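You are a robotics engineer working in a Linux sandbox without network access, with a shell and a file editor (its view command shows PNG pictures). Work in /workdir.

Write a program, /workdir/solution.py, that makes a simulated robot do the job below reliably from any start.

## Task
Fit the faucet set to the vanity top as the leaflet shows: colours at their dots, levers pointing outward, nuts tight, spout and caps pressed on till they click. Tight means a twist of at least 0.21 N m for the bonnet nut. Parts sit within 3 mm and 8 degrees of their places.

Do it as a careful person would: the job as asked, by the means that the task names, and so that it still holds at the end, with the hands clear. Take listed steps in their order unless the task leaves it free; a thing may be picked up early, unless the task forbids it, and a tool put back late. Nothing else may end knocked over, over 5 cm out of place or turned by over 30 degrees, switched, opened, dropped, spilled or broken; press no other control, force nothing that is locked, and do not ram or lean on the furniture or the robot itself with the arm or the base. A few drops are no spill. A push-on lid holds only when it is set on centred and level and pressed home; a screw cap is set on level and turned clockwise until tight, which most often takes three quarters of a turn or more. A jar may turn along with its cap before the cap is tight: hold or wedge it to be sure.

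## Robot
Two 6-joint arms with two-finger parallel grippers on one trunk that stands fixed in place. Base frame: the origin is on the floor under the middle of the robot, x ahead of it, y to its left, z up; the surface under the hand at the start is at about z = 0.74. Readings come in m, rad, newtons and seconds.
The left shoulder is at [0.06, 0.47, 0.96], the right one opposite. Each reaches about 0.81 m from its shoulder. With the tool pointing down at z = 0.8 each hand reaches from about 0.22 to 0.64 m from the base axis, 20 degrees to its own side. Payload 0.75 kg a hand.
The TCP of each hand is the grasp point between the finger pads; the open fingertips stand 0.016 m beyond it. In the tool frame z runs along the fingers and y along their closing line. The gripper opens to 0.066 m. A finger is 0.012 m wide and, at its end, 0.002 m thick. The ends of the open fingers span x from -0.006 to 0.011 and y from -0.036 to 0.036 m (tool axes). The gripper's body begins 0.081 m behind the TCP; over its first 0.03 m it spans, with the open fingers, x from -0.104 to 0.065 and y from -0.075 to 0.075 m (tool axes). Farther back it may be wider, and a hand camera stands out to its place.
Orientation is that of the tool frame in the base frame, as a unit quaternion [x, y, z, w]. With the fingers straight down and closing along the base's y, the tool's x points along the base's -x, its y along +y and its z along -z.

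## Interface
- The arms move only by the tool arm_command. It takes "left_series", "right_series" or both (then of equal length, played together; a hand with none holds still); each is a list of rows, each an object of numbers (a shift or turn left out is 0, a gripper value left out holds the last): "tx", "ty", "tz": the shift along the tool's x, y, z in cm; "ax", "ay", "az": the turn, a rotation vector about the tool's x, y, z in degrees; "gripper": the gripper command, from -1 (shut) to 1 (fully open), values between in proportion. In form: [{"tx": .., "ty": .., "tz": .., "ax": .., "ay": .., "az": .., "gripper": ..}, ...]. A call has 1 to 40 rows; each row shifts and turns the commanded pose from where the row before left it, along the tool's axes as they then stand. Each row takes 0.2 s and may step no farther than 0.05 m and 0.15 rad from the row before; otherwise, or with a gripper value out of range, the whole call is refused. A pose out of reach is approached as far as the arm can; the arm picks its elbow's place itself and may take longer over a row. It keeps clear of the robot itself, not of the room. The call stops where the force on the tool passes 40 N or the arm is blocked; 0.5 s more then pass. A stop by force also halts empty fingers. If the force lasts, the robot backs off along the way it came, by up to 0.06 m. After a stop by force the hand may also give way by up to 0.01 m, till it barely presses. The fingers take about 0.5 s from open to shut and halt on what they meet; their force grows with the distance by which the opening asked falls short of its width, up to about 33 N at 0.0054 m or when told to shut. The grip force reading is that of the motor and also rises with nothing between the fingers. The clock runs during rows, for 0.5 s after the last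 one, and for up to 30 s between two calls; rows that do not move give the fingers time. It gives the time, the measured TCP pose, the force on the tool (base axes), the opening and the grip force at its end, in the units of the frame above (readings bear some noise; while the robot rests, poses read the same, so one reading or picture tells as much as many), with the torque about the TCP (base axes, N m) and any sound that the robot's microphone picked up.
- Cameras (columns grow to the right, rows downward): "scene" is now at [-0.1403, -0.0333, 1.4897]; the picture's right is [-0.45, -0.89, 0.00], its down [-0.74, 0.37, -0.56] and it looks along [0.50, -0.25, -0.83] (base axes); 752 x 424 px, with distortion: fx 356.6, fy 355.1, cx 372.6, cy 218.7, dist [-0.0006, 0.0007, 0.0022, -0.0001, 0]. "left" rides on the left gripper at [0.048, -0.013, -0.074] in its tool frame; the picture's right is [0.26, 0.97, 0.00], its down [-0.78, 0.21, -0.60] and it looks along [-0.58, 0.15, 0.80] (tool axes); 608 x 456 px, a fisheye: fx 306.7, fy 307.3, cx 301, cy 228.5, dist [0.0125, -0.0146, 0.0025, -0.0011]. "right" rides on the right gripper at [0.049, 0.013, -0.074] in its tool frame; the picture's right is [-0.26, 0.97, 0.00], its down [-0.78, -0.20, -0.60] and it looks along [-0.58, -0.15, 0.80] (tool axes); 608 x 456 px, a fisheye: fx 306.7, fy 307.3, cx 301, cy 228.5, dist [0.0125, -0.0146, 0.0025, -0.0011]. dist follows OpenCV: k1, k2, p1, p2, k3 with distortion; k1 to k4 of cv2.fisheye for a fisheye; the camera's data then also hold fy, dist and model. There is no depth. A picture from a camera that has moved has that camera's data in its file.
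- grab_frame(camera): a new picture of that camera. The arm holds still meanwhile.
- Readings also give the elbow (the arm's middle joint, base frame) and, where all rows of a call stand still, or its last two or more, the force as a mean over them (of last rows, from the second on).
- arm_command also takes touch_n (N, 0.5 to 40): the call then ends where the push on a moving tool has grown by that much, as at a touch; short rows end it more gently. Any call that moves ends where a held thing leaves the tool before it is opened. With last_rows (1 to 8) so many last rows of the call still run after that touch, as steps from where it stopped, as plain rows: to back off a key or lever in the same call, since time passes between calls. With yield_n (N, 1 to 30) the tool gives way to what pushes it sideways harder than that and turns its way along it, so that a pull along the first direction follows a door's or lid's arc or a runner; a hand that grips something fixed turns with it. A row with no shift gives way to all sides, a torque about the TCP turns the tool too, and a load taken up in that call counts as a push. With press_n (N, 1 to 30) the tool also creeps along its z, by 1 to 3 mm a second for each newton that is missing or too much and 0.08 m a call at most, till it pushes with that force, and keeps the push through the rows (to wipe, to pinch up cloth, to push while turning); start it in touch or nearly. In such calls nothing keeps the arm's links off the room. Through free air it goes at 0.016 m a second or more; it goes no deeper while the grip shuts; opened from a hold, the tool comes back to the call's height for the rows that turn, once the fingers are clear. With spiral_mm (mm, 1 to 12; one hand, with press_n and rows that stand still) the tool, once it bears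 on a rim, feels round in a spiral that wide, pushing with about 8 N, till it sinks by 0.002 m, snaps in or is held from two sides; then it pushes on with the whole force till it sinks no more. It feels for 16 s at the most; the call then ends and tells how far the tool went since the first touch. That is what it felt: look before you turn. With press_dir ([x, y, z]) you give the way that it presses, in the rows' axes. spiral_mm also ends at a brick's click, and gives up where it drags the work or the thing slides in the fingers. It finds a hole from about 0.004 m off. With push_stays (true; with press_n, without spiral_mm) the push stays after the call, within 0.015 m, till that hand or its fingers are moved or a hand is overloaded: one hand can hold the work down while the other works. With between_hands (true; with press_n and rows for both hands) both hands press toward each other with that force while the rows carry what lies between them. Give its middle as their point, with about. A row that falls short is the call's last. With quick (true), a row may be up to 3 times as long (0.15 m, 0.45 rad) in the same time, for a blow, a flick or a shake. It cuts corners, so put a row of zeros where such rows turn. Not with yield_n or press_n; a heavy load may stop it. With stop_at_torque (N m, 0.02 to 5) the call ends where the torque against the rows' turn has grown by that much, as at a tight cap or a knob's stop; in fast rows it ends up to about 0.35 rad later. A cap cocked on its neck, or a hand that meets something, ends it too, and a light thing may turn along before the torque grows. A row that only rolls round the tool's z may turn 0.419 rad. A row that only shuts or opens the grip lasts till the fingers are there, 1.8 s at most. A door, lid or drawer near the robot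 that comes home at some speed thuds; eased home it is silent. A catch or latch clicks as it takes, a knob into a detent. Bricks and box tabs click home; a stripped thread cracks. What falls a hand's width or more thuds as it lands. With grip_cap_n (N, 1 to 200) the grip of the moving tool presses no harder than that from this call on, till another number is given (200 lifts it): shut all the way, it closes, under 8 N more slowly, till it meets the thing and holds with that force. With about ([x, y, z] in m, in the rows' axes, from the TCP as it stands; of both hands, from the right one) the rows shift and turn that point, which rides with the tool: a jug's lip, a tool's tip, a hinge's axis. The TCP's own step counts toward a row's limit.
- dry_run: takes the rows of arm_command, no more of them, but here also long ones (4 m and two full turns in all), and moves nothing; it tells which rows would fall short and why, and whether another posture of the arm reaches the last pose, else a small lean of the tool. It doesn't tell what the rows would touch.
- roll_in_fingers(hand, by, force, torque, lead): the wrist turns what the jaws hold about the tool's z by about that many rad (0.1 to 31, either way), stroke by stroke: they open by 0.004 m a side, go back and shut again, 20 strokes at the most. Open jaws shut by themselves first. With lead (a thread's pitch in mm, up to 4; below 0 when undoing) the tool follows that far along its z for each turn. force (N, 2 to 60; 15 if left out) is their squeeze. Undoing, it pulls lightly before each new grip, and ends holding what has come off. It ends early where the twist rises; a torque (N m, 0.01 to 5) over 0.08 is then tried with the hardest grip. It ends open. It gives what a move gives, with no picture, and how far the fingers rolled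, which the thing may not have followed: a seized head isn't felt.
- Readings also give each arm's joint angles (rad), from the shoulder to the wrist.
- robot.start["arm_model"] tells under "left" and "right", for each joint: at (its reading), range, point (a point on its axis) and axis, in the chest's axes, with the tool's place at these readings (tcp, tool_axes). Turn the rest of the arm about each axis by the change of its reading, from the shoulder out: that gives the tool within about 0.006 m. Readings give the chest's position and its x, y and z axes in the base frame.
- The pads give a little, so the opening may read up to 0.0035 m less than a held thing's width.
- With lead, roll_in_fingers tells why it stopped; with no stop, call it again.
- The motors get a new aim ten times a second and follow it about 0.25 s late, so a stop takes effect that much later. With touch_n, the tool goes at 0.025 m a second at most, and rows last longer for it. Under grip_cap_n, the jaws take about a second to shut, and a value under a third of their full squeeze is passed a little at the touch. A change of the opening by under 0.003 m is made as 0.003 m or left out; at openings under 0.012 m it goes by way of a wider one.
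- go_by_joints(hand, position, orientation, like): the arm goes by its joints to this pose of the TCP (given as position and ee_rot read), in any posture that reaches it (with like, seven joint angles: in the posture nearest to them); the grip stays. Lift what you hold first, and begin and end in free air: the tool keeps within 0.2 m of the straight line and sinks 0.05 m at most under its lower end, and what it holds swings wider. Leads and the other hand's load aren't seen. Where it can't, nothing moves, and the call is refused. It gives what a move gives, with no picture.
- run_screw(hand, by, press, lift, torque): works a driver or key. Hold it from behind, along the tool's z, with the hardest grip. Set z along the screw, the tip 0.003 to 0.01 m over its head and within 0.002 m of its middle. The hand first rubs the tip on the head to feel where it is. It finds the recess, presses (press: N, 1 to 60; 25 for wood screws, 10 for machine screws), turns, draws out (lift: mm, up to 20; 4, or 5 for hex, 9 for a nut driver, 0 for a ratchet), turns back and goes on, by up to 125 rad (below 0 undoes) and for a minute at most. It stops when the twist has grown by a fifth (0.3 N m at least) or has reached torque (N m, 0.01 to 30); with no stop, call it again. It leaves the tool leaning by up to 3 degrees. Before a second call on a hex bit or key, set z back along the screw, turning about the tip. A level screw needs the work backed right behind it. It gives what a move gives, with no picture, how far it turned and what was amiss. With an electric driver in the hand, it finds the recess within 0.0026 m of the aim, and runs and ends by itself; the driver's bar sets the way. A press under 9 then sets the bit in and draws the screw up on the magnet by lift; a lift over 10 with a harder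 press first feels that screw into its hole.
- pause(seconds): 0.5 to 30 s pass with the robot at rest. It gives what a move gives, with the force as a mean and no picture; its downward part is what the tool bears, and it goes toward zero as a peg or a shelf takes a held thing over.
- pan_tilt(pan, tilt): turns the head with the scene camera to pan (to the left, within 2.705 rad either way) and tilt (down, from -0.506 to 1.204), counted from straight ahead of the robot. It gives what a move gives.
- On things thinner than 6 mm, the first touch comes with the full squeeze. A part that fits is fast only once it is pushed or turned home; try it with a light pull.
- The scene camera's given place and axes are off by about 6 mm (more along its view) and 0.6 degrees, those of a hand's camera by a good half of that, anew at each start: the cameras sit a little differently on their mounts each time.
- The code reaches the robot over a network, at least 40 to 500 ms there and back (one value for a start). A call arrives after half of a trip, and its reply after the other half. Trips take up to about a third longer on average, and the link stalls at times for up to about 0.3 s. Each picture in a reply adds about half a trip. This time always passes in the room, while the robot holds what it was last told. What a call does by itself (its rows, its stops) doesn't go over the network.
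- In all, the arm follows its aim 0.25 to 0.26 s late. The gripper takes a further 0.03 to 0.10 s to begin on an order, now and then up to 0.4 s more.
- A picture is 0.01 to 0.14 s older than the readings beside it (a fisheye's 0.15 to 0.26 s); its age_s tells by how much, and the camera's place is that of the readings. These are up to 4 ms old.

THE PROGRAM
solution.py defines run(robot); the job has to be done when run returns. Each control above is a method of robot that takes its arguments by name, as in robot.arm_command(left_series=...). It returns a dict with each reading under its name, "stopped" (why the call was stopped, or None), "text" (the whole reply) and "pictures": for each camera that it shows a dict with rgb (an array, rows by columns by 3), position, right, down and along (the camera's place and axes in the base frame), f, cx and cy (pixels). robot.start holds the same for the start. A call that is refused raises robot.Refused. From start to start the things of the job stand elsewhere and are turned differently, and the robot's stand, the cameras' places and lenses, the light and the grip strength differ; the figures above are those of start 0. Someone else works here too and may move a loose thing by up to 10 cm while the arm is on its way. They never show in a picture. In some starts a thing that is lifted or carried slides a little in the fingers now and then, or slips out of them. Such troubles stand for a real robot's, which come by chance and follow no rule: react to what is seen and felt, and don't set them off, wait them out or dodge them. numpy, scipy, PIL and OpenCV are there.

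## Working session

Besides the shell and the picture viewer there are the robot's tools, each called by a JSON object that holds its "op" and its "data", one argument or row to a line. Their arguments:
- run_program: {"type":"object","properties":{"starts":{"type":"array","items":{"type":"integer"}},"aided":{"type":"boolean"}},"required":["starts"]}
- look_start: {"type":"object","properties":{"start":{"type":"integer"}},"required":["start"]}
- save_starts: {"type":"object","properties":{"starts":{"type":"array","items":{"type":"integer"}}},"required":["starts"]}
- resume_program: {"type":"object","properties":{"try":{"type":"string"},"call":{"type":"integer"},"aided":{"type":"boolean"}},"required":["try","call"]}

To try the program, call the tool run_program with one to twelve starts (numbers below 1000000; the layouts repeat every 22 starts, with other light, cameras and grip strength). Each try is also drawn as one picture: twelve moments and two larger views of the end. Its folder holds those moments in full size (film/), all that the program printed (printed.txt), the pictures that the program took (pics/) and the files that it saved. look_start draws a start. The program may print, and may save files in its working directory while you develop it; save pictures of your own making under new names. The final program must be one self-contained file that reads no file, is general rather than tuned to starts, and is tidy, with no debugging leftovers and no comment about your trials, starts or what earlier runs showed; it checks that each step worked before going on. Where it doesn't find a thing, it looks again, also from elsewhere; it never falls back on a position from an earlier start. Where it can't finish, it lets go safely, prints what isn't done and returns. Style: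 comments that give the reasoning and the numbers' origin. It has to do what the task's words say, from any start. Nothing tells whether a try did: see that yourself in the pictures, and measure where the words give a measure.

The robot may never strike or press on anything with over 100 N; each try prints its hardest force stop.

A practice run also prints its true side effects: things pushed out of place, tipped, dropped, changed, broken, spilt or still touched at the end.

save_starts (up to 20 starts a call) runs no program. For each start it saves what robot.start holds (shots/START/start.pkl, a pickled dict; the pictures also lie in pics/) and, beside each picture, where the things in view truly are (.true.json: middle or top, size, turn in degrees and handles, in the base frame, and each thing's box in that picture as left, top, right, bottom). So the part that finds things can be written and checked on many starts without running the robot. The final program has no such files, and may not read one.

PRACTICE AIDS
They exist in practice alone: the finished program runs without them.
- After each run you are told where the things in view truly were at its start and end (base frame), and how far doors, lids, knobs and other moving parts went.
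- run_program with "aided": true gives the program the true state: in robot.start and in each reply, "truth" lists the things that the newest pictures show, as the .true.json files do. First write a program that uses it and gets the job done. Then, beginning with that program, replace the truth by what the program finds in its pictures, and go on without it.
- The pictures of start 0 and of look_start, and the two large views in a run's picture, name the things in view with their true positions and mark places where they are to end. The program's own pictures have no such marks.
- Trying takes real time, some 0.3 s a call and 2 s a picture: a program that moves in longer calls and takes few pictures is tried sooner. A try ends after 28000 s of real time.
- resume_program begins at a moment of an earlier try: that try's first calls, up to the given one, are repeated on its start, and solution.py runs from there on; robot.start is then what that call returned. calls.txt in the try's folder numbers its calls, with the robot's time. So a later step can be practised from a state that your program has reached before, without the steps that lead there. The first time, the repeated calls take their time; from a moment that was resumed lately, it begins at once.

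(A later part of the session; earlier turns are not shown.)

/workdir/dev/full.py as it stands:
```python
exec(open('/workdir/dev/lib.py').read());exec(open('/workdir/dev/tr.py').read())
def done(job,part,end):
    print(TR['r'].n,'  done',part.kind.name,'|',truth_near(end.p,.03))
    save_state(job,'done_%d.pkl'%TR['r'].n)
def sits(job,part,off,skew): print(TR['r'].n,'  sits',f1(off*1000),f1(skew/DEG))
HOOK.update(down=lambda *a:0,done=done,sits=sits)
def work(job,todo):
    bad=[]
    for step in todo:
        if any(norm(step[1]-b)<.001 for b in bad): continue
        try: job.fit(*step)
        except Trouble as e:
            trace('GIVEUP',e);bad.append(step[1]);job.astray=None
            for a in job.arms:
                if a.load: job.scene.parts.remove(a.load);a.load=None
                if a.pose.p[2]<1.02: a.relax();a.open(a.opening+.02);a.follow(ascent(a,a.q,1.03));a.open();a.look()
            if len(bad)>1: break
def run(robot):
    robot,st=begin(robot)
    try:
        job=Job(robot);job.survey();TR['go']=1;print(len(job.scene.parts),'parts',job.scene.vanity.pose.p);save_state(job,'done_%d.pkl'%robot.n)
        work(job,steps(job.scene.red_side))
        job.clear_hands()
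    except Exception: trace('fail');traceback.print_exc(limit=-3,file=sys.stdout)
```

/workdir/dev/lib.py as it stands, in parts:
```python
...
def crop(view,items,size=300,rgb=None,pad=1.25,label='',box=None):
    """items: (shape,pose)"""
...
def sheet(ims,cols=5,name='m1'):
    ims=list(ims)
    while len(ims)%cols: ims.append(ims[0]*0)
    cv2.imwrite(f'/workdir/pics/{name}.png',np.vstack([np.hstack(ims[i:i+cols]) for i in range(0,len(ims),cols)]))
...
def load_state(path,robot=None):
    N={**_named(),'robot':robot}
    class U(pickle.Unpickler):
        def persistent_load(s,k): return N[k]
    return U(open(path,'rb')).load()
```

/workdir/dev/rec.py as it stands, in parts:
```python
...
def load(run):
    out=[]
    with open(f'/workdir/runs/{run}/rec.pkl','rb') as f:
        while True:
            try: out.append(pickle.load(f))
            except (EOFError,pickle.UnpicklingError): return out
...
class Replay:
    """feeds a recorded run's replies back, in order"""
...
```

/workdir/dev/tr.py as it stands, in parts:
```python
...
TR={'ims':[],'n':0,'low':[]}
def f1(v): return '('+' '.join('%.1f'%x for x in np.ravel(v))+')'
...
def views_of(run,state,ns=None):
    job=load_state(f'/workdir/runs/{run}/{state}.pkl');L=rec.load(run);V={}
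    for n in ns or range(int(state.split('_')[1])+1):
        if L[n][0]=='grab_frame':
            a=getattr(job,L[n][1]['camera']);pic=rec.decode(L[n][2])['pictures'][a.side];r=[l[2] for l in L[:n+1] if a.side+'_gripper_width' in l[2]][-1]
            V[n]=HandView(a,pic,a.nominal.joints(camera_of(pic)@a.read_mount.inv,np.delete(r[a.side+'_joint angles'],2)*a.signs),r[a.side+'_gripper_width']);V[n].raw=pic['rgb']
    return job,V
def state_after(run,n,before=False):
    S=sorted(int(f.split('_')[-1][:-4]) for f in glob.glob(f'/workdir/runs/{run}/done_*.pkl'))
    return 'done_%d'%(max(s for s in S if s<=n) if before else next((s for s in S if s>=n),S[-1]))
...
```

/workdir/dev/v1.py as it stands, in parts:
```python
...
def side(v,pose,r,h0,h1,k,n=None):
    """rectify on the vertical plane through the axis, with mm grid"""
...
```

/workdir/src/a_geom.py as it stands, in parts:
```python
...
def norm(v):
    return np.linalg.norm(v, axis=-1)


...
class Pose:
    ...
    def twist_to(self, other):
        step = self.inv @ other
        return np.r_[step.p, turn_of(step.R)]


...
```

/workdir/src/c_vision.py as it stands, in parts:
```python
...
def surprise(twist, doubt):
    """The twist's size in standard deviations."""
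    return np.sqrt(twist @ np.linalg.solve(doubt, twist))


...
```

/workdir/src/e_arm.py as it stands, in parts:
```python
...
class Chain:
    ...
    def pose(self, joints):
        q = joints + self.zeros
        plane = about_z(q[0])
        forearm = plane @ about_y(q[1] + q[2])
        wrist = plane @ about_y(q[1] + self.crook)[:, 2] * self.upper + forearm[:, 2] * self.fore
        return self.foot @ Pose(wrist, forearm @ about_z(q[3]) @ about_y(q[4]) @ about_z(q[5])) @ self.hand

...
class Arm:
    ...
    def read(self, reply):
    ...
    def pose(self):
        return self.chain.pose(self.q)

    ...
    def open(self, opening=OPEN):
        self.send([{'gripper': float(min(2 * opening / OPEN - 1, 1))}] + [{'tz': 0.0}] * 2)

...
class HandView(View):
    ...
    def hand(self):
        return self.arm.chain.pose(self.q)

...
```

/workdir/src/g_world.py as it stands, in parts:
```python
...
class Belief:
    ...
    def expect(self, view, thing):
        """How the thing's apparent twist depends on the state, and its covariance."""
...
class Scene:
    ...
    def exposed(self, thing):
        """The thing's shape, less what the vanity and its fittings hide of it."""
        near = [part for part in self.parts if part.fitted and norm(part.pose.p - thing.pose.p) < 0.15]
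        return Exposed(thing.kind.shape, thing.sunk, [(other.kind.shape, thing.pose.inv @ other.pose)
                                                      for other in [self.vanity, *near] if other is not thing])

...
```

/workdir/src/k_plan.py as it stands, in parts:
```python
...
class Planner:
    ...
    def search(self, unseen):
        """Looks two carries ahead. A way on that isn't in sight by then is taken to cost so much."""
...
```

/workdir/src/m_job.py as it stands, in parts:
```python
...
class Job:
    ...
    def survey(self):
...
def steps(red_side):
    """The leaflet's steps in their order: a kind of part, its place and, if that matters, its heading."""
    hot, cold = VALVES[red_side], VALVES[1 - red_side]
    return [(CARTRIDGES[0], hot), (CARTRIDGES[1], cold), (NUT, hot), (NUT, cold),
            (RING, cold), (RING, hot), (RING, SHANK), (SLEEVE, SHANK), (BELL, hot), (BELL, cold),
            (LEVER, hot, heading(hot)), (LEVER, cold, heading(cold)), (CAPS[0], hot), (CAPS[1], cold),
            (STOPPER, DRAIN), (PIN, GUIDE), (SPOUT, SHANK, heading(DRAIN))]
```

```bash
cd /workdir; cat dev/t4.py; cat src/c_vision.py | sed -n 170,342p
```

```text
__name__='x';exec(open('/workdir/dev/t1.py').read())
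H={}
def trace(w,*a):
    if w=='hunt': H[a[0].name]=[(r[0],r[1]) for r in a[1]]
runs=[os.path.basename(r) for a in sys.argv[1:] for r in sorted(glob.glob(f'/workdir/runs/{a}*'))]
for run in runs:
    try: job,views,T=survey_views(run)
    except Exception as e: print(run,'ERR',e);continue
    sc=job.scene;miss=[] if sc.find_parts(views) else ['x'];bad=[]
    for p in sc.parts:
        if p.kind in INVENTORY and not p.kind.holds:
            d=min([norm(np.array(t['centre'][:2])-p.middle[:2]) for t in T if t['name'].split()[-1]==p.kind.name.split()[-1]]+[9])
            if d>.016: bad.append((p.kind.name,f0(p.middle*1000)))
    print(run,'MISSING' if miss else '',*miss,'BAD' if bad else '',*bad,*['%s %.2f|%.2f'%(k.name.split()[-1][:4],min(r[1] for r in H[k.name][:c]),max([r[1] for r in H[k.name][c:]]+[0])) for k,c in INVENTORY.items() if not k.holds],flush=True)

class Exposed:
    """What shows of a shape that is sunk in up to some height and stands among other solids,
    which are given with their poses in its frame."""

    def __init__(self, shape, height, solids=()):
        self.shape, self.height, self.solids = shape, height, solids

    def outline(self, eye, spacing):
        points, tangents = self.shape.outline(eye, spacing)
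        shown = points[:, 2] > self.height
        for solid, pose in self.solids:
            shown[shown] = ~solid.hides(pose.inv(points[shown]), pose.inv(eye))
        return points[shown], tangents[shown]


# ---------------------------------------------------------------- pictures

class Match:
    """A shape laid over a picture: its pose, the share of its outline that lies on edges,
    the share that is in view, and the information (inverse covariance) on its twist."""

    def __init__(self, pose, score=0.0, seen=0.0, information=np.zeros((6, 6))):
        self.pose, self.score, self.seen, self.information = pose, score, seen, information


class View:
    """A picture of a hand's fisheye, with the pose of the camera."""

    def __init__(self, picture, camera=None):
        self.camera = camera
        self.focal = np.array([picture['f'], picture['fy']])
        self.centre = np.array([picture['cx'], picture['cy']])
        self.angles = np.linspace(0, 1.5, 400)
        self.radii = self.angles * np.polyval(np.r_[picture['dist'][::-1], 1], self.angles ** 2)
        # Blur mixes light, not grey values, so edges lie true in the squared picture.
        light = cv2.GaussianBlur(picture['rgb'].astype(np.float32) ** 2, (0, 0), 0.7)
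        self.rgb = np.sqrt(light).astype(np.uint8)
        # Brightness and two colour differences; colour counts more, as shadows don't change it.
        mixed = light @ np.float32([[1 / 3, 1 / 3, 1 / 3], [0.8, 0, -0.8], [-0.5, 1, -0.5]]).T
        grey = np.sqrt(cv2.GaussianBlur(mixed[..., 0], (0, 0), 5) + 100)[..., None]
        # The slopes are in 32nds of a grey value per pixel. Dark patches have less grain, so theirs count more.
        gain = 0.5 / grey / np.minimum(grey / 100, 1) ** 0.4
        self.slopes = [np.int16(cv2.Scharr(mixed, -1, *order) * gain) for order in ((1, 0), (0, 1))]
        self.grain = max(18, float(np.percentile(norm(self.slopes[0][20:200:2, 100:500:2]), 40)))
        self.clear = np.zeros(self.rgb.shape[:2], np.uint8)
        cv2.circle(self.clear, tuple(self.centre.astype(int)), 332, 1, -1)   # the lens's image circle
        self.clear[:3] = self.clear[-3:] = self.clear[:, :3] = self.clear[:, -3:] = 0

    @property
    def pose(self):
        return self.camera

    def project(self, points):
        local = self.pose.inv(points)
        angle = np.arctan2(norm(local[..., :2]), local[..., 2])
        radius = np.interp(angle, self.angles, self.radii)
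        return self.centre + self.focal * unit(local[..., :2]) * radius[..., None]

    def rays(self, pixels):
        flat = (np.asarray(pixels, float) - self.centre) / self.focal
        angle = np.interp(norm(flat), self.radii, self.angles)[..., None]
        return np.concatenate([unit(flat) * np.sin(angle), np.cos(angle)], -1) @ self.pose.R.T

    def on_level(self, pixels, height):
        rays = self.rays(pixels)
        return self.pose.p + rays * (height - self.pose.p[2]) / np.minimum(rays[..., 2:], -1e-3)

    @staticmethod
    def sample(image, pixels, how=cv2.INTER_LINEAR):
        flat = np.asarray(pixels, np.float32).reshape(-1, 2)
        count = len(flat)
        flat = np.resize(flat, (count // 1000 + 1, 1000, 2))   # remap takes no very long rows
        values = cv2.remap(image, flat, None, how).reshape(-1, *image.shape[2:])
        return values[:count].reshape(*pixels.shape[:-1], *image.shape[2:])

    def shows(self, pixels):
        return self.sample(self.clear, pixels, cv2.INTER_NEAREST) > 0

    def cover(self, points, margin=3):
        """Marks what lies behind the convex hull of these points as not seen."""
        hull = cv2.convexHull(np.round(self.project(points)).astype(np.int32))
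        cv2.fillConvexPoly(self.clear, hull, 0)
        cv2.polylines(self.clear, [hull], True, 0, 2 * margin)

    def outline(self, shape, pose, pixels_apart=2.5):
        """The shape's edge points (in its own frame), their pixels and the normals there."""
        eye = pose.inv(self.pose.p)
        points, tangents = shape.outline(eye, pixels_apart * norm(eye) / self.focal[0])
        pixels = self.project(pose(points))
        along = unit(self.project(pose(points + 0.1 * MM * tangents)) - pixels)
        return points, pixels, along[:, ::-1] * [1, -1]

    def contrast(self, pixels, normals):
        """How steeply the picture changes across an edge, less how it changes along it."""
        dx, dy = (self.sample(slope, pixels) for slope in self.slopes)
        nx, ny = normals[..., :1].astype(np.float32), normals[..., 1:].astype(np.float32)
        across = norm(dx * nx + dy * ny)
        return across, np.maximum(across - norm(dx * ny - dy * nx), 0)

    def edgeness(self, contrast):
        """From 0 for grain to 1 for a clear edge, so that no glint outweighs a whole rim."""
        return contrast ** 2 / (contrast ** 2 + (2.5 * self.grain) ** 2)

    def tally(self, shape, pose, shifts):
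        """For each shift of the shape, how many points of its outline lie on edges, and out of how many."""
        points, _, normals = self.outline(shape, pose, 3.5)
        if not len(points):
            return np.zeros(len(shifts)), np.ones(len(shifts))
        every = max(1, len(points) // 120)
        pixels = self.project(pose(points[::every]) + shifts[:, None])
        shown = self.shows(pixels)
        edges = self.edgeness(self.contrast(pixels, normals[::every])[1]) * shown
        return edges.sum(1), shown.sum(1) + 0.2 * shown.shape[1] + 1

    def slide(self, shape, pose, shifts):
        return pose.shifted(shifts[np.divide(*self.tally(shape, pose, shifts)).argmax()])

    def fit(self, shape, pose, doubt, prior=None, reaches=(3, 2, 1.5, 1.2)):
        """Pulls the outline onto the nearest edges. The doubt is the covariance of the twist
        from the prior pose; the reaches tell how many pixels each round searches."""
        prior, stiffness = prior or pose, np.linalg.inv(doubt)
        for reach in reaches:
            points, pixels, normals = self.outline(shape, pose)
            shown = self.shows(pixels)
            if shown.sum() < 8:
                return Match(pose)
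            points, pixels, normals = points[shown], pixels[shown], normals[shown]
            steps = np.arange(-np.ceil(2 * reach), np.ceil(2 * reach) + 0.1, 0.5)
            across, contrast = self.contrast(pixels[:, None] + steps[:, None] * normals[:, None],
                                             normals[:, None])
            low, mid, high = across[:, :-4], across[:, 2:-2], across[:, 4:]
            peak = (mid >= across[:, 1:-3]) & (mid > across[:, 3:-1])
            offsets = steps[2:-2] + np.clip((high - low) / np.maximum(4 * mid - 2 * low - 2 * high, 1e-6),
                                            -0.5, 0.5)
            strength = peak * self.edgeness(contrast[:, 2:-2])
            appeal = strength * np.sqrt(mid) * np.exp(-0.5 * (offsets / reach) ** 2)
            best = np.arange(len(points)), appeal.argmax(1)
            offsets, strength = offsets[best], strength[best]
            weights = strength / (1 + (2 * offsets / reach) ** 2)
            slopes = np.transpose([((self.project(pose.nudged(step)(points)) - pixels) * normals).sum(1)
                                   for step in np.eye(6) * 1e-5]) / 1e-5
            # Neighbouring edge points share their errors, so each counts as good to a pixel only.
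            information = slopes.T @ (slopes * weights[:, None])
            pull = slopes.T @ (weights * offsets) + stiffness @ pose.twist_to(prior)
            twist = np.linalg.solve(information + stiffness, pull)
            pose = pose.nudged(twist)
        score = np.mean(strength * np.exp(-0.5 * (offsets - slopes @ twist) ** 2))
        return Match(pose, score, shown.mean(), information)

    def best_fit(self, shape, poses, doubt, prior):
        """The best of the fits from these poses. One that is less likely has to fit better."""
        return max((self.fit(shape, pose, doubt, prior, (4, 3, 2, 1.5, 1.2)) for pose in poses),
                   key=lambda match: match.score - 0.014 * surprise(prior.twist_to(match.pose), doubt))


def surprise(twist, doubt):
    """The twist's size in standard deviations."""
    return np.sqrt(twist @ np.linalg.solve(doubt, twist))


def grid(reach, step, u=X, v=Y):
    """Shifts that fill a disc in the plane of u and v."""
    ticks = np.arange(-int(reach / step), int(reach / step) + 1) * step
    a, b = (m.ravel() for m in np.meshgrid(ticks, ticks))
    inside = np.hypot(a, b) <= reach
    return a[inside, None] * u + b[inside, None] * v


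def spread(level, height, tilt=1e-5, yaw=1e-5, axes=EYE):
    """The covariance of a twist in the given axes, from its standard deviations."""
    root = np.diag([level, level, height, tilt, tilt, yaw]) @ block_diag(axes, axes)
    return root.T @ root
```

```bash
cd /workdir; cat dev/t1.py | head -40; cat dev/rec.py
```

```text
exec(open('/workdir/dev/full.py').read())
def survey_views(run):
    S=sorted(int(f.split('_')[-1][:-4]) for f in glob.glob(f'/workdir/runs/{run}/done_*.pkl'))
    L=rec.load(run);ns=[n for n,l in enumerate(L) if l[0]=='grab_frame'][:17]
    job,V=views_of(run,'done_%d'%S[0],ns)
    sc=job.scene;sc.furniture=[*STAND,sc.furniture[-1]];sc.parts=[];views=list(V.values());sc.learn_colours(views)
    T={}
    for l in L[:ns[-1]+1]:
        for t in l[2].get('truth',[]):
            if 'centre' in t: T[(t['name'],)+tuple(np.round(t['centre'][:2],2))]=t
    return job,views,list(T.values())
if __name__=='__main__':
  ims=[]
  for run,p in (('030_start52',(.222,-.542)),('030_start64',(.213,-.030))):
    job,views,T=survey_views(run)
    print([(t['name'],t['centre']) for t in T if 'ring' in t['name'] or 'bell' in t['name']])
    th=Thing(RING,Pose((*p,TABLE)));print(job.scene.align(views,th),th.pose.p, job.scene.support(views,th))
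    W=job.scene.witnesses(views,th)
    for i,v in enumerate(views):
        s=v.shows(v.project(th.points)).mean()
        if s>.1:
            m=seek(v,job.scene.exposed(th),th.pose,th.doubt,5*MM,th.kind.restarts)
            ims.append(crop(v,[(RING.shape,m.pose)],250,pad=2,label='%d %.2f %s sc%.2f'%(i,s,v in W,m.score)))
  sheet(ims,5)
import pickle,gzip,cv2,numpy as np
class Rec:
    """logs every call (pictures by reference to their order)"""
    def __init__(s,robot):
        s.r=robot;s.start=robot.start;s.Refused=robot.Refused;s.f=open('rec.pkl','wb');s.n=0;s.put('start',{},robot.start)
    def put(s,name,kw,rep):
        rep=dict(rep);rep['pictures']={k:{**p,'rgb':cv2.imencode('.png',p['rgb'],[cv2.IMWRITE_PNG_COMPRESSION,1])[1]} for k,p in rep.get('pictures',{}).items()}
        pickle.dump((name,kw,rep),s.f);s.f.flush()
    def __getattr__(s,name):
        def call(**kw):
            rep=getattr(s.r,name)(**kw);s.n+=1;s.last=rep;s.put(name,kw,rep);return rep
        return call
def load(run):
    out=[]
    with open(f'/workdir/runs/{run}/rec.pkl','rb') as f:
        while True:
            try: out.append(pickle.load(f))
            except (EOFError,pickle.UnpicklingError): return out
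def decode(rep):
    return {**rep,'pictures':{k:{**p,'rgb':cv2.imdecode(p['rgb'],1)} for k,p in rep['pictures'].items()}}
class Replay:
    """feeds a recorded run's replies back, in order"""
    class Refused(Exception): pass
    def __init__(s,run): s.L=load(run);s.start=decode(s.L[0][2]);s.n=0
    def __getattr__(s,name):
        def call(**kw):
            s.n+=1;n,k,r=s.L[s.n];assert n==name,(s.n,n,name);return decode(r)
        return call
```

```bash
cd /workdir; cat > dev/u2.py <<'E'
exec(open('/workdir/dev/lib.py').read());exec(open('/workdir/dev/tr.py').read())
ims=[]
def trace(w,*a):
    if w=='vanity':
        v,t,m=a;print(v.arm.side[0],'%.2f/%.2f'%(m.score,m.seen),f1(((m.pose@t.pose.inv)(v.hand.p)-v.hand.p)*1000),f1(v.arm.errors[:6]/DEG))
class Stop_(Exception): pass
for run in sys.argv[1:]:
    r=rec.Replay(run);TR['r']=r;job=Job(r)
    def stop(views): raise Stop_(views)
    job.scene.learn_colours=stop
    try: job.survey()
    except Stop_ as e: views=e.args[0]
    print(run,job.scene.vanity.pose.p*1000,[t for t in r.L[0][2].get('truth',[]) if 'vanity' in t['name']])
    for a in job.arms: print(a.side,f1(a.errors[:6]/DEG),f1(a.errors[6:]*1000),f1(a.read_mount.twist_to(a.mount)*1000))
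    sheet([crop(v,[(job.scene.exposed(job.scene.vanity),job.scene.vanity.pose)],420,pad=1.05) for v in views if v.arm is job.right][:9],3)
E
python3 dev/u2.py 038_start139
```

```text
r 0.24/0.82 (23.1 -32.3 -4.9) (0.0 0.0 0.0 0.0 0.0 0.0)
r 0.26/0.38 (50.2 -8.1 -6.5) (0.0 0.0 0.0 0.0 0.0 0.0)
r 0.73/0.88 (9.5 -16.6 -0.1) (0.0 0.0 0.0 0.0 0.0 0.0)
r 0.76/0.83 (1.5 2.0 -0.0) (0.1 0.0 0.0 -3.4 0.2 -0.1)
r 0.84/0.34 (-0.1 -0.1 0.3) (-0.4 -0.2 0.9 -3.6 0.1 0.3)
l 0.72/0.98 (-0.3 19.9 -2.8) (0.0 0.0 0.0 0.0 0.0 0.0)
l 0.72/0.95 (-0.5 0.3 -0.4) (-0.0 0.1 -0.1 -1.1 -2.4 -2.4)
l 0.69/0.92 (-0.7 -1.3 -0.2) (-0.0 0.1 -0.1 -1.4 -2.6 -2.4)
r 0.72/0.68 (0.6 0.5 0.5) (0.1 -0.2 0.8 -3.4 0.1 0.2)
r 0.73/0.88 (-0.1 -0.1 1.1) (0.1 -0.4 0.6 -3.8 0.0 0.1)
r 0.76/0.83 (0.7 0.7 -0.8) (0.1 -0.3 0.7 -3.7 -0.3 0.2)
r 0.84/0.34 (-0.8 0.1 0.4) (0.2 -0.2 0.8 -3.8 -0.2 0.2)
l 0.72/0.98 (-0.7 -0.1 -0.7) (-0.5 0.0 -0.1 -1.1 -2.5 -3.6)
l 0.73/0.95 (0.4 0.3 -0.0) (-0.5 -0.0 -0.1 -0.9 -2.5 -3.6)
l 0.69/0.92 (0.1 -0.1 0.3) (-0.5 -0.0 -0.1 -0.9 -2.3 -3.5)
r 0.72/0.68 (0.7 -0.3 0.0) (0.2 -0.3 0.7 -3.6 -0.0 0.3)
l 0.89/0.12 (-0.4 -0.8 1.4) (-0.3 0.0 -0.3 -1.1 -2.3 -3.3)
l 0.73/0.36 (0.3 -0.9 1.1) (-0.3 0.0 -0.3 -1.1 -2.3 -3.3)
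l 0.80/0.16 (0.0 0.1 -0.2) (-0.4 -0.1 -0.0 -0.9 -2.5 -3.4)
l 0.72/0.16 (0.4 0.1 0.3) (-0.4 -0.1 -0.0 -0.9 -2.5 -3.4)
l 0.98/0.03 (0.2 -0.0 -0.1) (-0.4 -0.1 -0.0 -0.9 -2.5 -3.4)
r 0.00/0.00 (0.0 0.0 0.0) (0.2 -0.4 0.5 -3.8 0.0 0.2)
r 0.70/0.48 (0.6 0.1 -0.5) (0.2 -0.4 0.5 -3.8 0.0 0.2)
r 0.82/0.17 (-1.6 0.6 -0.4) (0.1 -0.5 0.5 -3.8 0.0 0.1)
r 0.52/0.65 (-1.0 0.7 0.1) (0.1 -0.5 0.5 -3.8 0.0 0.1)
r 0.00/0.00 (0.0 0.0 0.0) (0.1 -0.5 0.5 -3.8 0.0 0.1)
038_start139 [ 479.25 -158.67  825.  ] []
right (0.1 -0.5 0.5 -3.8 0.0 0.1) (4.6 0.7 -3.3 3.9 -2.2 1.0 8.3 0.0 -1.4 -0.9 1.3 4.8 -4.4 0.0) (2.0 0.4 -8.0 -1.1 0.1 -1.3)
left (-0.4 -0.1 -0.0 -0.9 -2.5 -3.4) (0.1 0.8 -1.0 -2.8 0.1 0.6 -0.7 -0.0 -0.8 0.1 1.2 -3.7 0.0 -0.0) (0.4 -1.8 -3.4 2.4 2.7 0.7)
```

View /workdir/pics/m1.png

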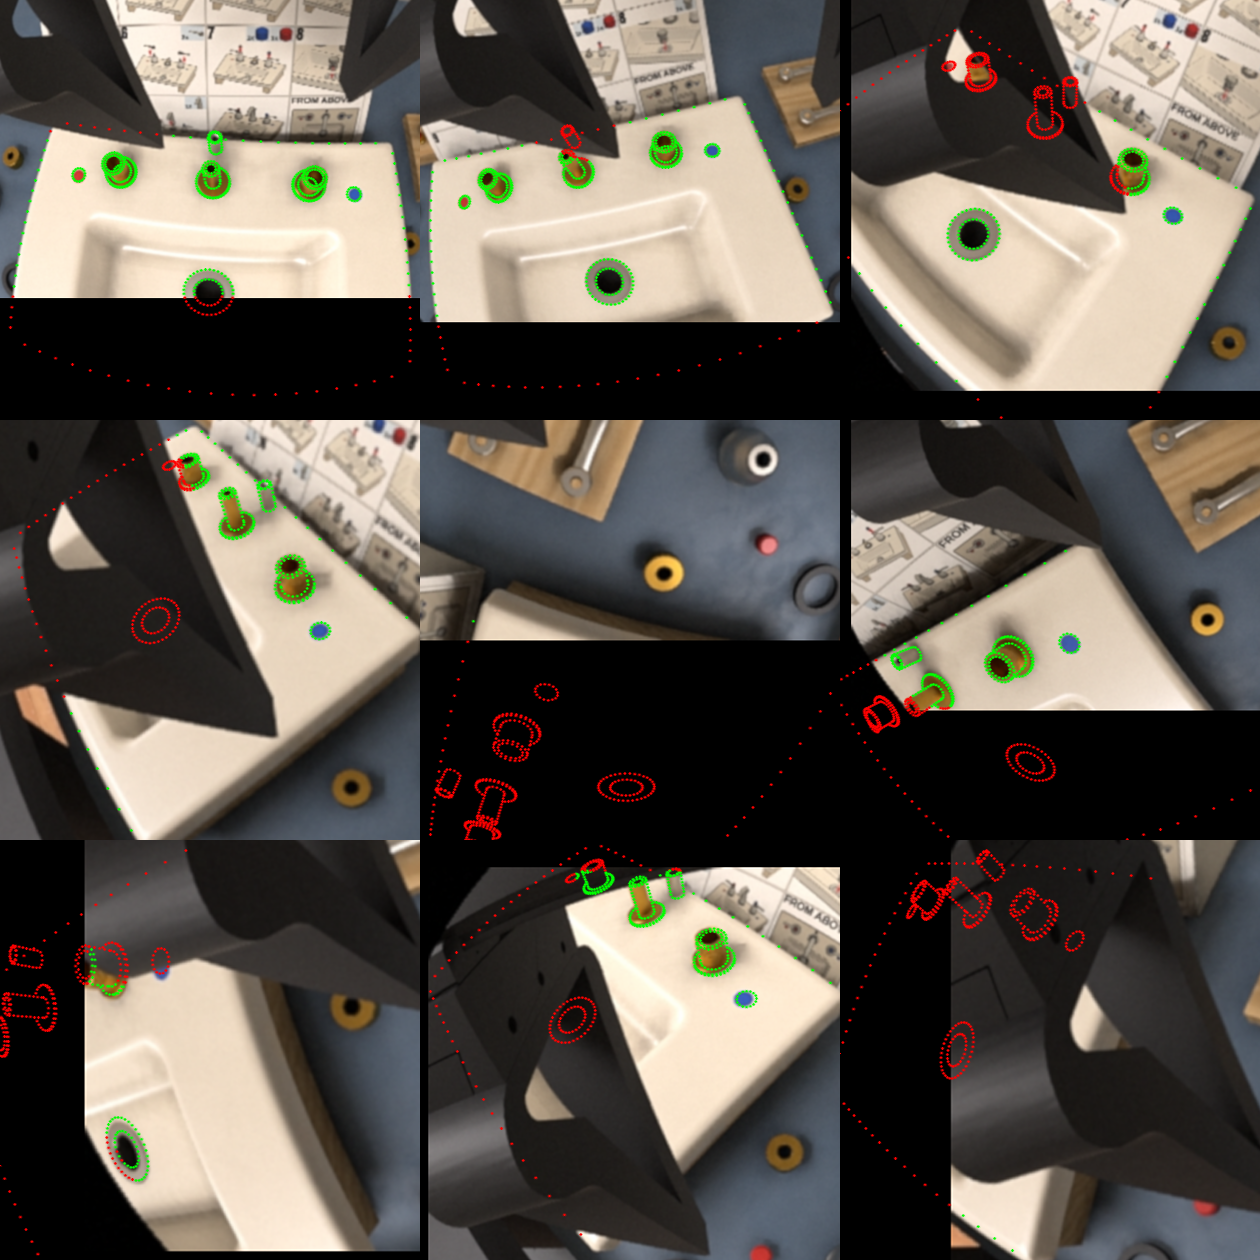

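```bash
cd /workdir; grep -a "vanity" runs/038_start139/out.txt | head -24 | cut -c1-80 | paste - - ; cat > dev/u3.py <<'E'
exec(open('/workdir/dev/lib.py').read());exec(open('/workdir/dev/tr.py').read())
def trace(*a): pass
run='038_start139'
j=load_state(f'/workdir/runs/{run}/{state_after(run,5000)}.pkl');a=j.right
print(f1(a.errors[:6]/DEG),f1(a.errors[6:]*1000))
job,V=views_of(run,'done_37',[70,81]);sc=job.scene;a=job.right
print(f1(a.errors[:6]/DEG),f1(a.errors[6:]*1000))
s=np.sqrt(np.diag(sc.belief.covariance)[sc.belief.spans[a]]);print(f1(s[:6]/DEG),f1(s[6:]*1000))
v=V[81];sl,d=sc.belief.expect(v,sc.vanity);print(np.sqrt(np.diag(d))*1000, v.q)
sh=sc.exposed(sc.vanity);ims=[crop(v,[(sh,sc.vanity.pose)],600,box=(304,228,230))]
for k in (1,4,9,25):
  for reaches in ((3,2,1.5,1.2),(12,8,5,3,2,1.5,1.2),(25,18,12,8,5,3,2,1.5,1.2)):
    m=v.fit(sh,sc.vanity.pose,d*k,reaches=reaches);print(k,reaches[0],'%.2f'%m.score,f1(sc.vanity.pose.twist_to(m.pose)*1000),'%.1f'%surprise(sc.vanity.pose.twist_to(m.pose),d))
ims.append(crop(v,[(sh,m.pose)],600,box=(304,228,230)));sheet(ims,2)
E
python3 dev/u3.py
```

```text
57   vanity 0.00/0.00 (0.0 -0.0 0.0)	81   vanity 0.30/0.48 (0.1 0.4 0.6)
115   vanity 0.32/0.46 (0.4 0.7 0.4)	145   vanity 0.33/0.50 (0.5 0.3 0.4)
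175   vanity 0.35/0.50 (-0.1 0.2 0.8)	206   vanity 0.30/0.51 (0.1 0.4 0.8)
235   vanity 0.31/0.51 (0.1 0.4 0.4)	265   vanity 0.33/0.50 (-0.1 0.3 0.9)
295   vanity 0.31/0.50 (0.2 0.2 0.6)	326   vanity 0.31/0.49 (0.0 0.2 0.7)
356   vanity 0.29/0.51 (0.2 0.3 0.5)	386   vanity 0.33/0.50 (0.0 0.3 0.9)
416   vanity 0.33/0.49 (0.1 0.4 0.6)	458   vanity 0.66/0.80 (1.6 1.1 0.2)
460   vanity 0.75/0.72 (0.8 1.4 0.2)	462   vanity 0.62/0.59 (0.2 0.9 0.3)
464   vanity 0.57/0.35 (0.8 0.3 -0.1)	466   vanity 0.73/0.69 (0.6 0.8 0.2)
468   vanity 0.66/0.68 (-0.8 0.5 -0.1)	484   vanity 0.17/0.11 (0.2 0.1 -0.7)
516   vanity 0.63/0.83 (0.3 0.3 0.9)	535   vanity 0.67/0.83 (0.2 -0.0 0.4)
537   vanity 0.64/0.96 (-0.1 -0.3 0.4)	552   vanity 0.66/0.66 (0.4 -0.4 -0.1)
(0.5 -0.5 0.3 -3.6 0.1 0.4) (-0.5 0.2 -1.0 -0.7 1.2 -7.7 7.1 0.0 -1.6 0.3 0.1 -0.2 -4.6 0.0)
(0.2 -0.6 0.2 -3.7 0.3 0.3) (3.5 -0.1 -2.1 1.7 -0.6 -7.0 9.3 0.0 -1.6 0.3 2.0 1.9 -5.1 0.0)
(0.1 0.2 0.2 0.1 0.2 0.1) (0.7 0.8 0.8 0.8 1.3 1.5 2.9 0.0 0.5 0.4 0.8 1.7 1.4 0.0)
[0.86 0.78 0.73 2.14 2.24 2.21] [ 0.76  0.49  1.44  0.08  0.65 -0.02]
1 3 0.26 (0.3 0.4 0.1 -1.2 -0.3 0.2) 0.9
1 12 0.59 (2.8 2.9 1.0 -0.8 -1.6 -1.1) 4.7
1 25 0.59 (2.9 3.0 1.1 -0.9 -1.8 -1.9) 5.0
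4 3 0.26 (0.2 0.5 0.2 -2.5 0.1 -1.0) 1.5
4 12 0.59 (2.7 3.0 1.1 -1.8 -1.7 -2.9) 5.0
4 25 0.60 (2.8 3.0 1.3 -2.7 -1.9 -4.2) 5.4
9 3 0.26 (0.1 0.5 0.3 -2.8 0.8 -1.8) 1.8
9 12 0.59 (2.6 3.0 1.1 -2.5 -1.4 -3.7) 5.2
9 25 0.60 (2.7 3.0 1.3 -3.4 -1.7 -5.3) 5.7
25 3 0.26 (0.0 0.5 0.4 -4.3 1.5 -2.8) 2.7
25 12 0.59 (2.6 3.0 1.1 -2.8 -1.3 -4.2) 5.3
25 25 0.60 (2.6 3.0 1.4 -4.3 -1.4 -6.2) 6.0
```

```bash
cd /workdir; cat > dev/u4.py <<'E'
import glob,re,numpy as np
for d in sorted(glob.glob('/workdir/runs/03[348]_*')):
    S=[];last=''
    for l in open(d+'/out.txt',errors='ignore'):
        m=re.search(r'PLAN (\w+ ?\w*)',l)
        if m: last=m[1].split()[-1][:4]
        m=re.search(r'(\d+)\s+vanity ([\d.]+)/([\d.]+) \((.*?)\)',l)
        if m and float(m[3])>.2: S.append((int(m[1]),float(m[2]),last,np.linalg.norm([float(x) for x in m[4].split()])))
    print(d[-8:],len(S),'med %.2f'%np.median([s[1] for s in S]),'first %.2f %.1f'%(S[0][1],S[0][3]),'low',sum(s[1]<.55 for s in S),*['%d:%s%.2f'%(s[0],s[2],s[1]) for s in S if s[1]<.45][:5])
E
python3 dev/u4.py
```

```text
start110 31 med 0.60 first 0.61 0.9 low 6 566:ring0.26
start111 38 med 0.62 first 0.63 1.2 low 6 774:bell0.06
start112 51 med 0.66 first 0.21 0.7 low 4 53:cart0.21
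start113 35 med 0.62 first 0.58 0.9 low 5 481:ring0.36 525:ring0.35
start114 36 med 0.59 first 0.61 1.2 low 10 584:ring0.33 674:ring0.14 788:bell0.40
start115 47 med 0.67 first 0.71 0.1 low 4
start116 32 med 0.64 first 0.67 0.8 low 6
start117 38 med 0.64 first 0.58 0.9 low 7 228:nut0.40
start118 30 med 0.62 first 0.66 1.3 low 4
start119 36 med 0.64 first 0.65 1.1 low 6 507:ring0.40 553:ring0.29
start120 36 med 0.62 first 0.66 1.0 low 7 86:cart0.39 537:ring0.26
start121 34 med 0.66 first 0.66 0.7 low 5 87:cart0.31 507:ring0.27
start122 35 med 0.62 first 0.67 0.6 low 3 534:ring0.23
start123 32 med 0.65 first 0.61 1.0 low 6 157:nut0.39
start124 37 med 0.63 first 0.64 1.1 low 8 115:cart0.40 769:slee0.41 807:bell0.04
start125 34 med 0.58 first 0.59 1.4 low 8 485:ring0.40 527:ring0.24 586:slee0.44
start126 32 med 0.62 first 0.65 0.8 low 5
start127 34 med 0.57 first 0.63 0.9 low 11 509:ring0.35 863:cap0.15
start128 33 med 0.64 first 0.66 0.7 low 4
start129 32 med 0.64 first 0.62 0.8 low 4 531:ring0.31 573:ring0.27
start130 38 med 0.67 first 0.63 1.2 low 9 606:slee0.11 616:slee0.20 628:slee0.10 640:slee0.05 652:slee0.10
start131 33 med 0.66 first 0.66 1.4 low 4 585:ring0.35
start136 40 med 0.60 first 0.61 1.2 low 8 127:cart0.42 592:ring0.36 625:ring0.30 695:ring0.06 807:bell0.27
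start137 45 med 0.63 first 0.64 0.7 low 6
start132 7 med 0.64 first 0.64 0.9 low 0
start133 30 med 0.68 first 0.65 1.0 low 0
start134 45 med 0.60 first 0.21 0.8 low 6 52:cart0.21 845:slee0.43
start135 31 med 0.64 first 0.63 1.3 low 2 497:ring0.44
start138 33 med 0.61 first 0.64 0.9 low 7
start139 50 med 0.64 first 0.30 0.7 low 16 81:cart0.30 115:cart0.32 145:cart0.33 175:cart0.35 206:cart0.30
start140 29 med 0.67 first 0.67 1.0 low 2
start141 35 med 0.63 first 0.62 0.6 low 5 513:ring0.42 556:ring0.30
start142 31 med 0.67 first 0.70 0.9 low 3 537:ring0.30
start143 33 med 0.67 first 0.67 0.5 low 4 97:cart0.27
start144 33 med 0.65 first 0.69 1.0 low 2 447:ring0.30 544:slee0.44
start145 38 med 0.65 first 0.62 0.9 low 4 535:ring0.43
```

```bash
cd /workdir; cat > dev/u5.py <<'E'
exec(open('/workdir/dev/lib.py').read());exec(open('/workdir/dev/tr.py').read())
cv2.setNumThreads(1)
def trace(w,*a):
    if w=='vanity' and TR['r'].n>37:
        v,t,m=a
        if m.score<.55 and m.seen>.2:
            sc=job.scene;sl,d=sc.belief.expect(v,t);w=v.fit(sc.exposed(t),t.pose,d,reaches=(12,8,5,3,2,1.5,1.2))
            print(run[-3:],TR['r'].n,v.arm.load and v.arm.load.kind.name,'%.2f/%.2f -> %.2f'%(m.score,m.seen,w.score),f1(((w.pose@t.pose.inv)(v.hand.p)-v.hand.p)*1000),'%.1f'%surprise(t.pose.twist_to(w.pose),d),flush=True)
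for run in sys.argv[1:]:
    r=rec.Replay(run);TR['r']=r;job=Job(r)
    try:
        job.survey()
        for s in steps(job.scene.red_side): job.fit(*s)
    except (AssertionError,IndexError) as e: print('diverged',e)
E
(python3 dev/u5.py 038_start134 038_start141 > /tmp/a.txt 2>&1 &  python3 dev/u5.py 038_start143 038_start144 > /tmp/b.txt 2>&1; wait); cat /tmp/a.txt /tmp/b.txt
```

```text
134 52 red cartridge 0.21/0.28 -> 0.20 (-0.5 0.8 -4.2) 4.0
134 78 red cartridge 0.47/0.44 -> 0.63 (1.0 1.6 0.5) 2.5
134 631 None 0.47/0.45 -> 0.46 (-0.0 0.4 0.4) 1.7
Trying again, as the base ring slipped out of the fingers.
134 804 None 0.48/0.69 -> 0.45 (0.5 0.3 -0.2) 2.1
134 845 seal sleeve 0.43/0.46 -> 0.35 (0.9 -0.0 -0.0) 3.1
134 933 None 0.52/0.61 -> 0.52 (-0.1 0.0 0.1) 0.9
141 513 None 0.42/0.34 -> 0.41 (0.1 0.6 0.4) 2.1
141 556 None 0.30/0.27 -> 0.37 (-0.2 1.4 0.9) 5.0
141 601 None 0.52/0.77 -> 0.49 (0.2 0.0 0.2) 1.3
141 616 seal sleeve 0.54/0.54 -> 0.52 (0.1 0.1 -0.2) 1.1
141 883 None 0.53/0.67 -> 0.55 (0.1 -0.1 0.8) 2.8
143 97 blue cartridge 0.27/0.27 -> 0.29 (1.3 0.0 0.0) 2.0
143 541 None 0.52/0.74 -> 0.50 (-0.0 -0.0 0.4) 1.2
143 584 None 0.48/0.81 -> 0.47 (0.2 -0.1 0.3) 1.5
143 598 seal sleeve 0.53/0.42 -> 0.48 (0.8 -0.1 0.0) 2.7
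144 447 None 0.30/0.25 -> 0.38 (0.1 -1.5 0.6) 4.4
144 544 seal sleeve 0.44/0.51 -> 0.49 (1.0 0.3 0.3) 3.8
```

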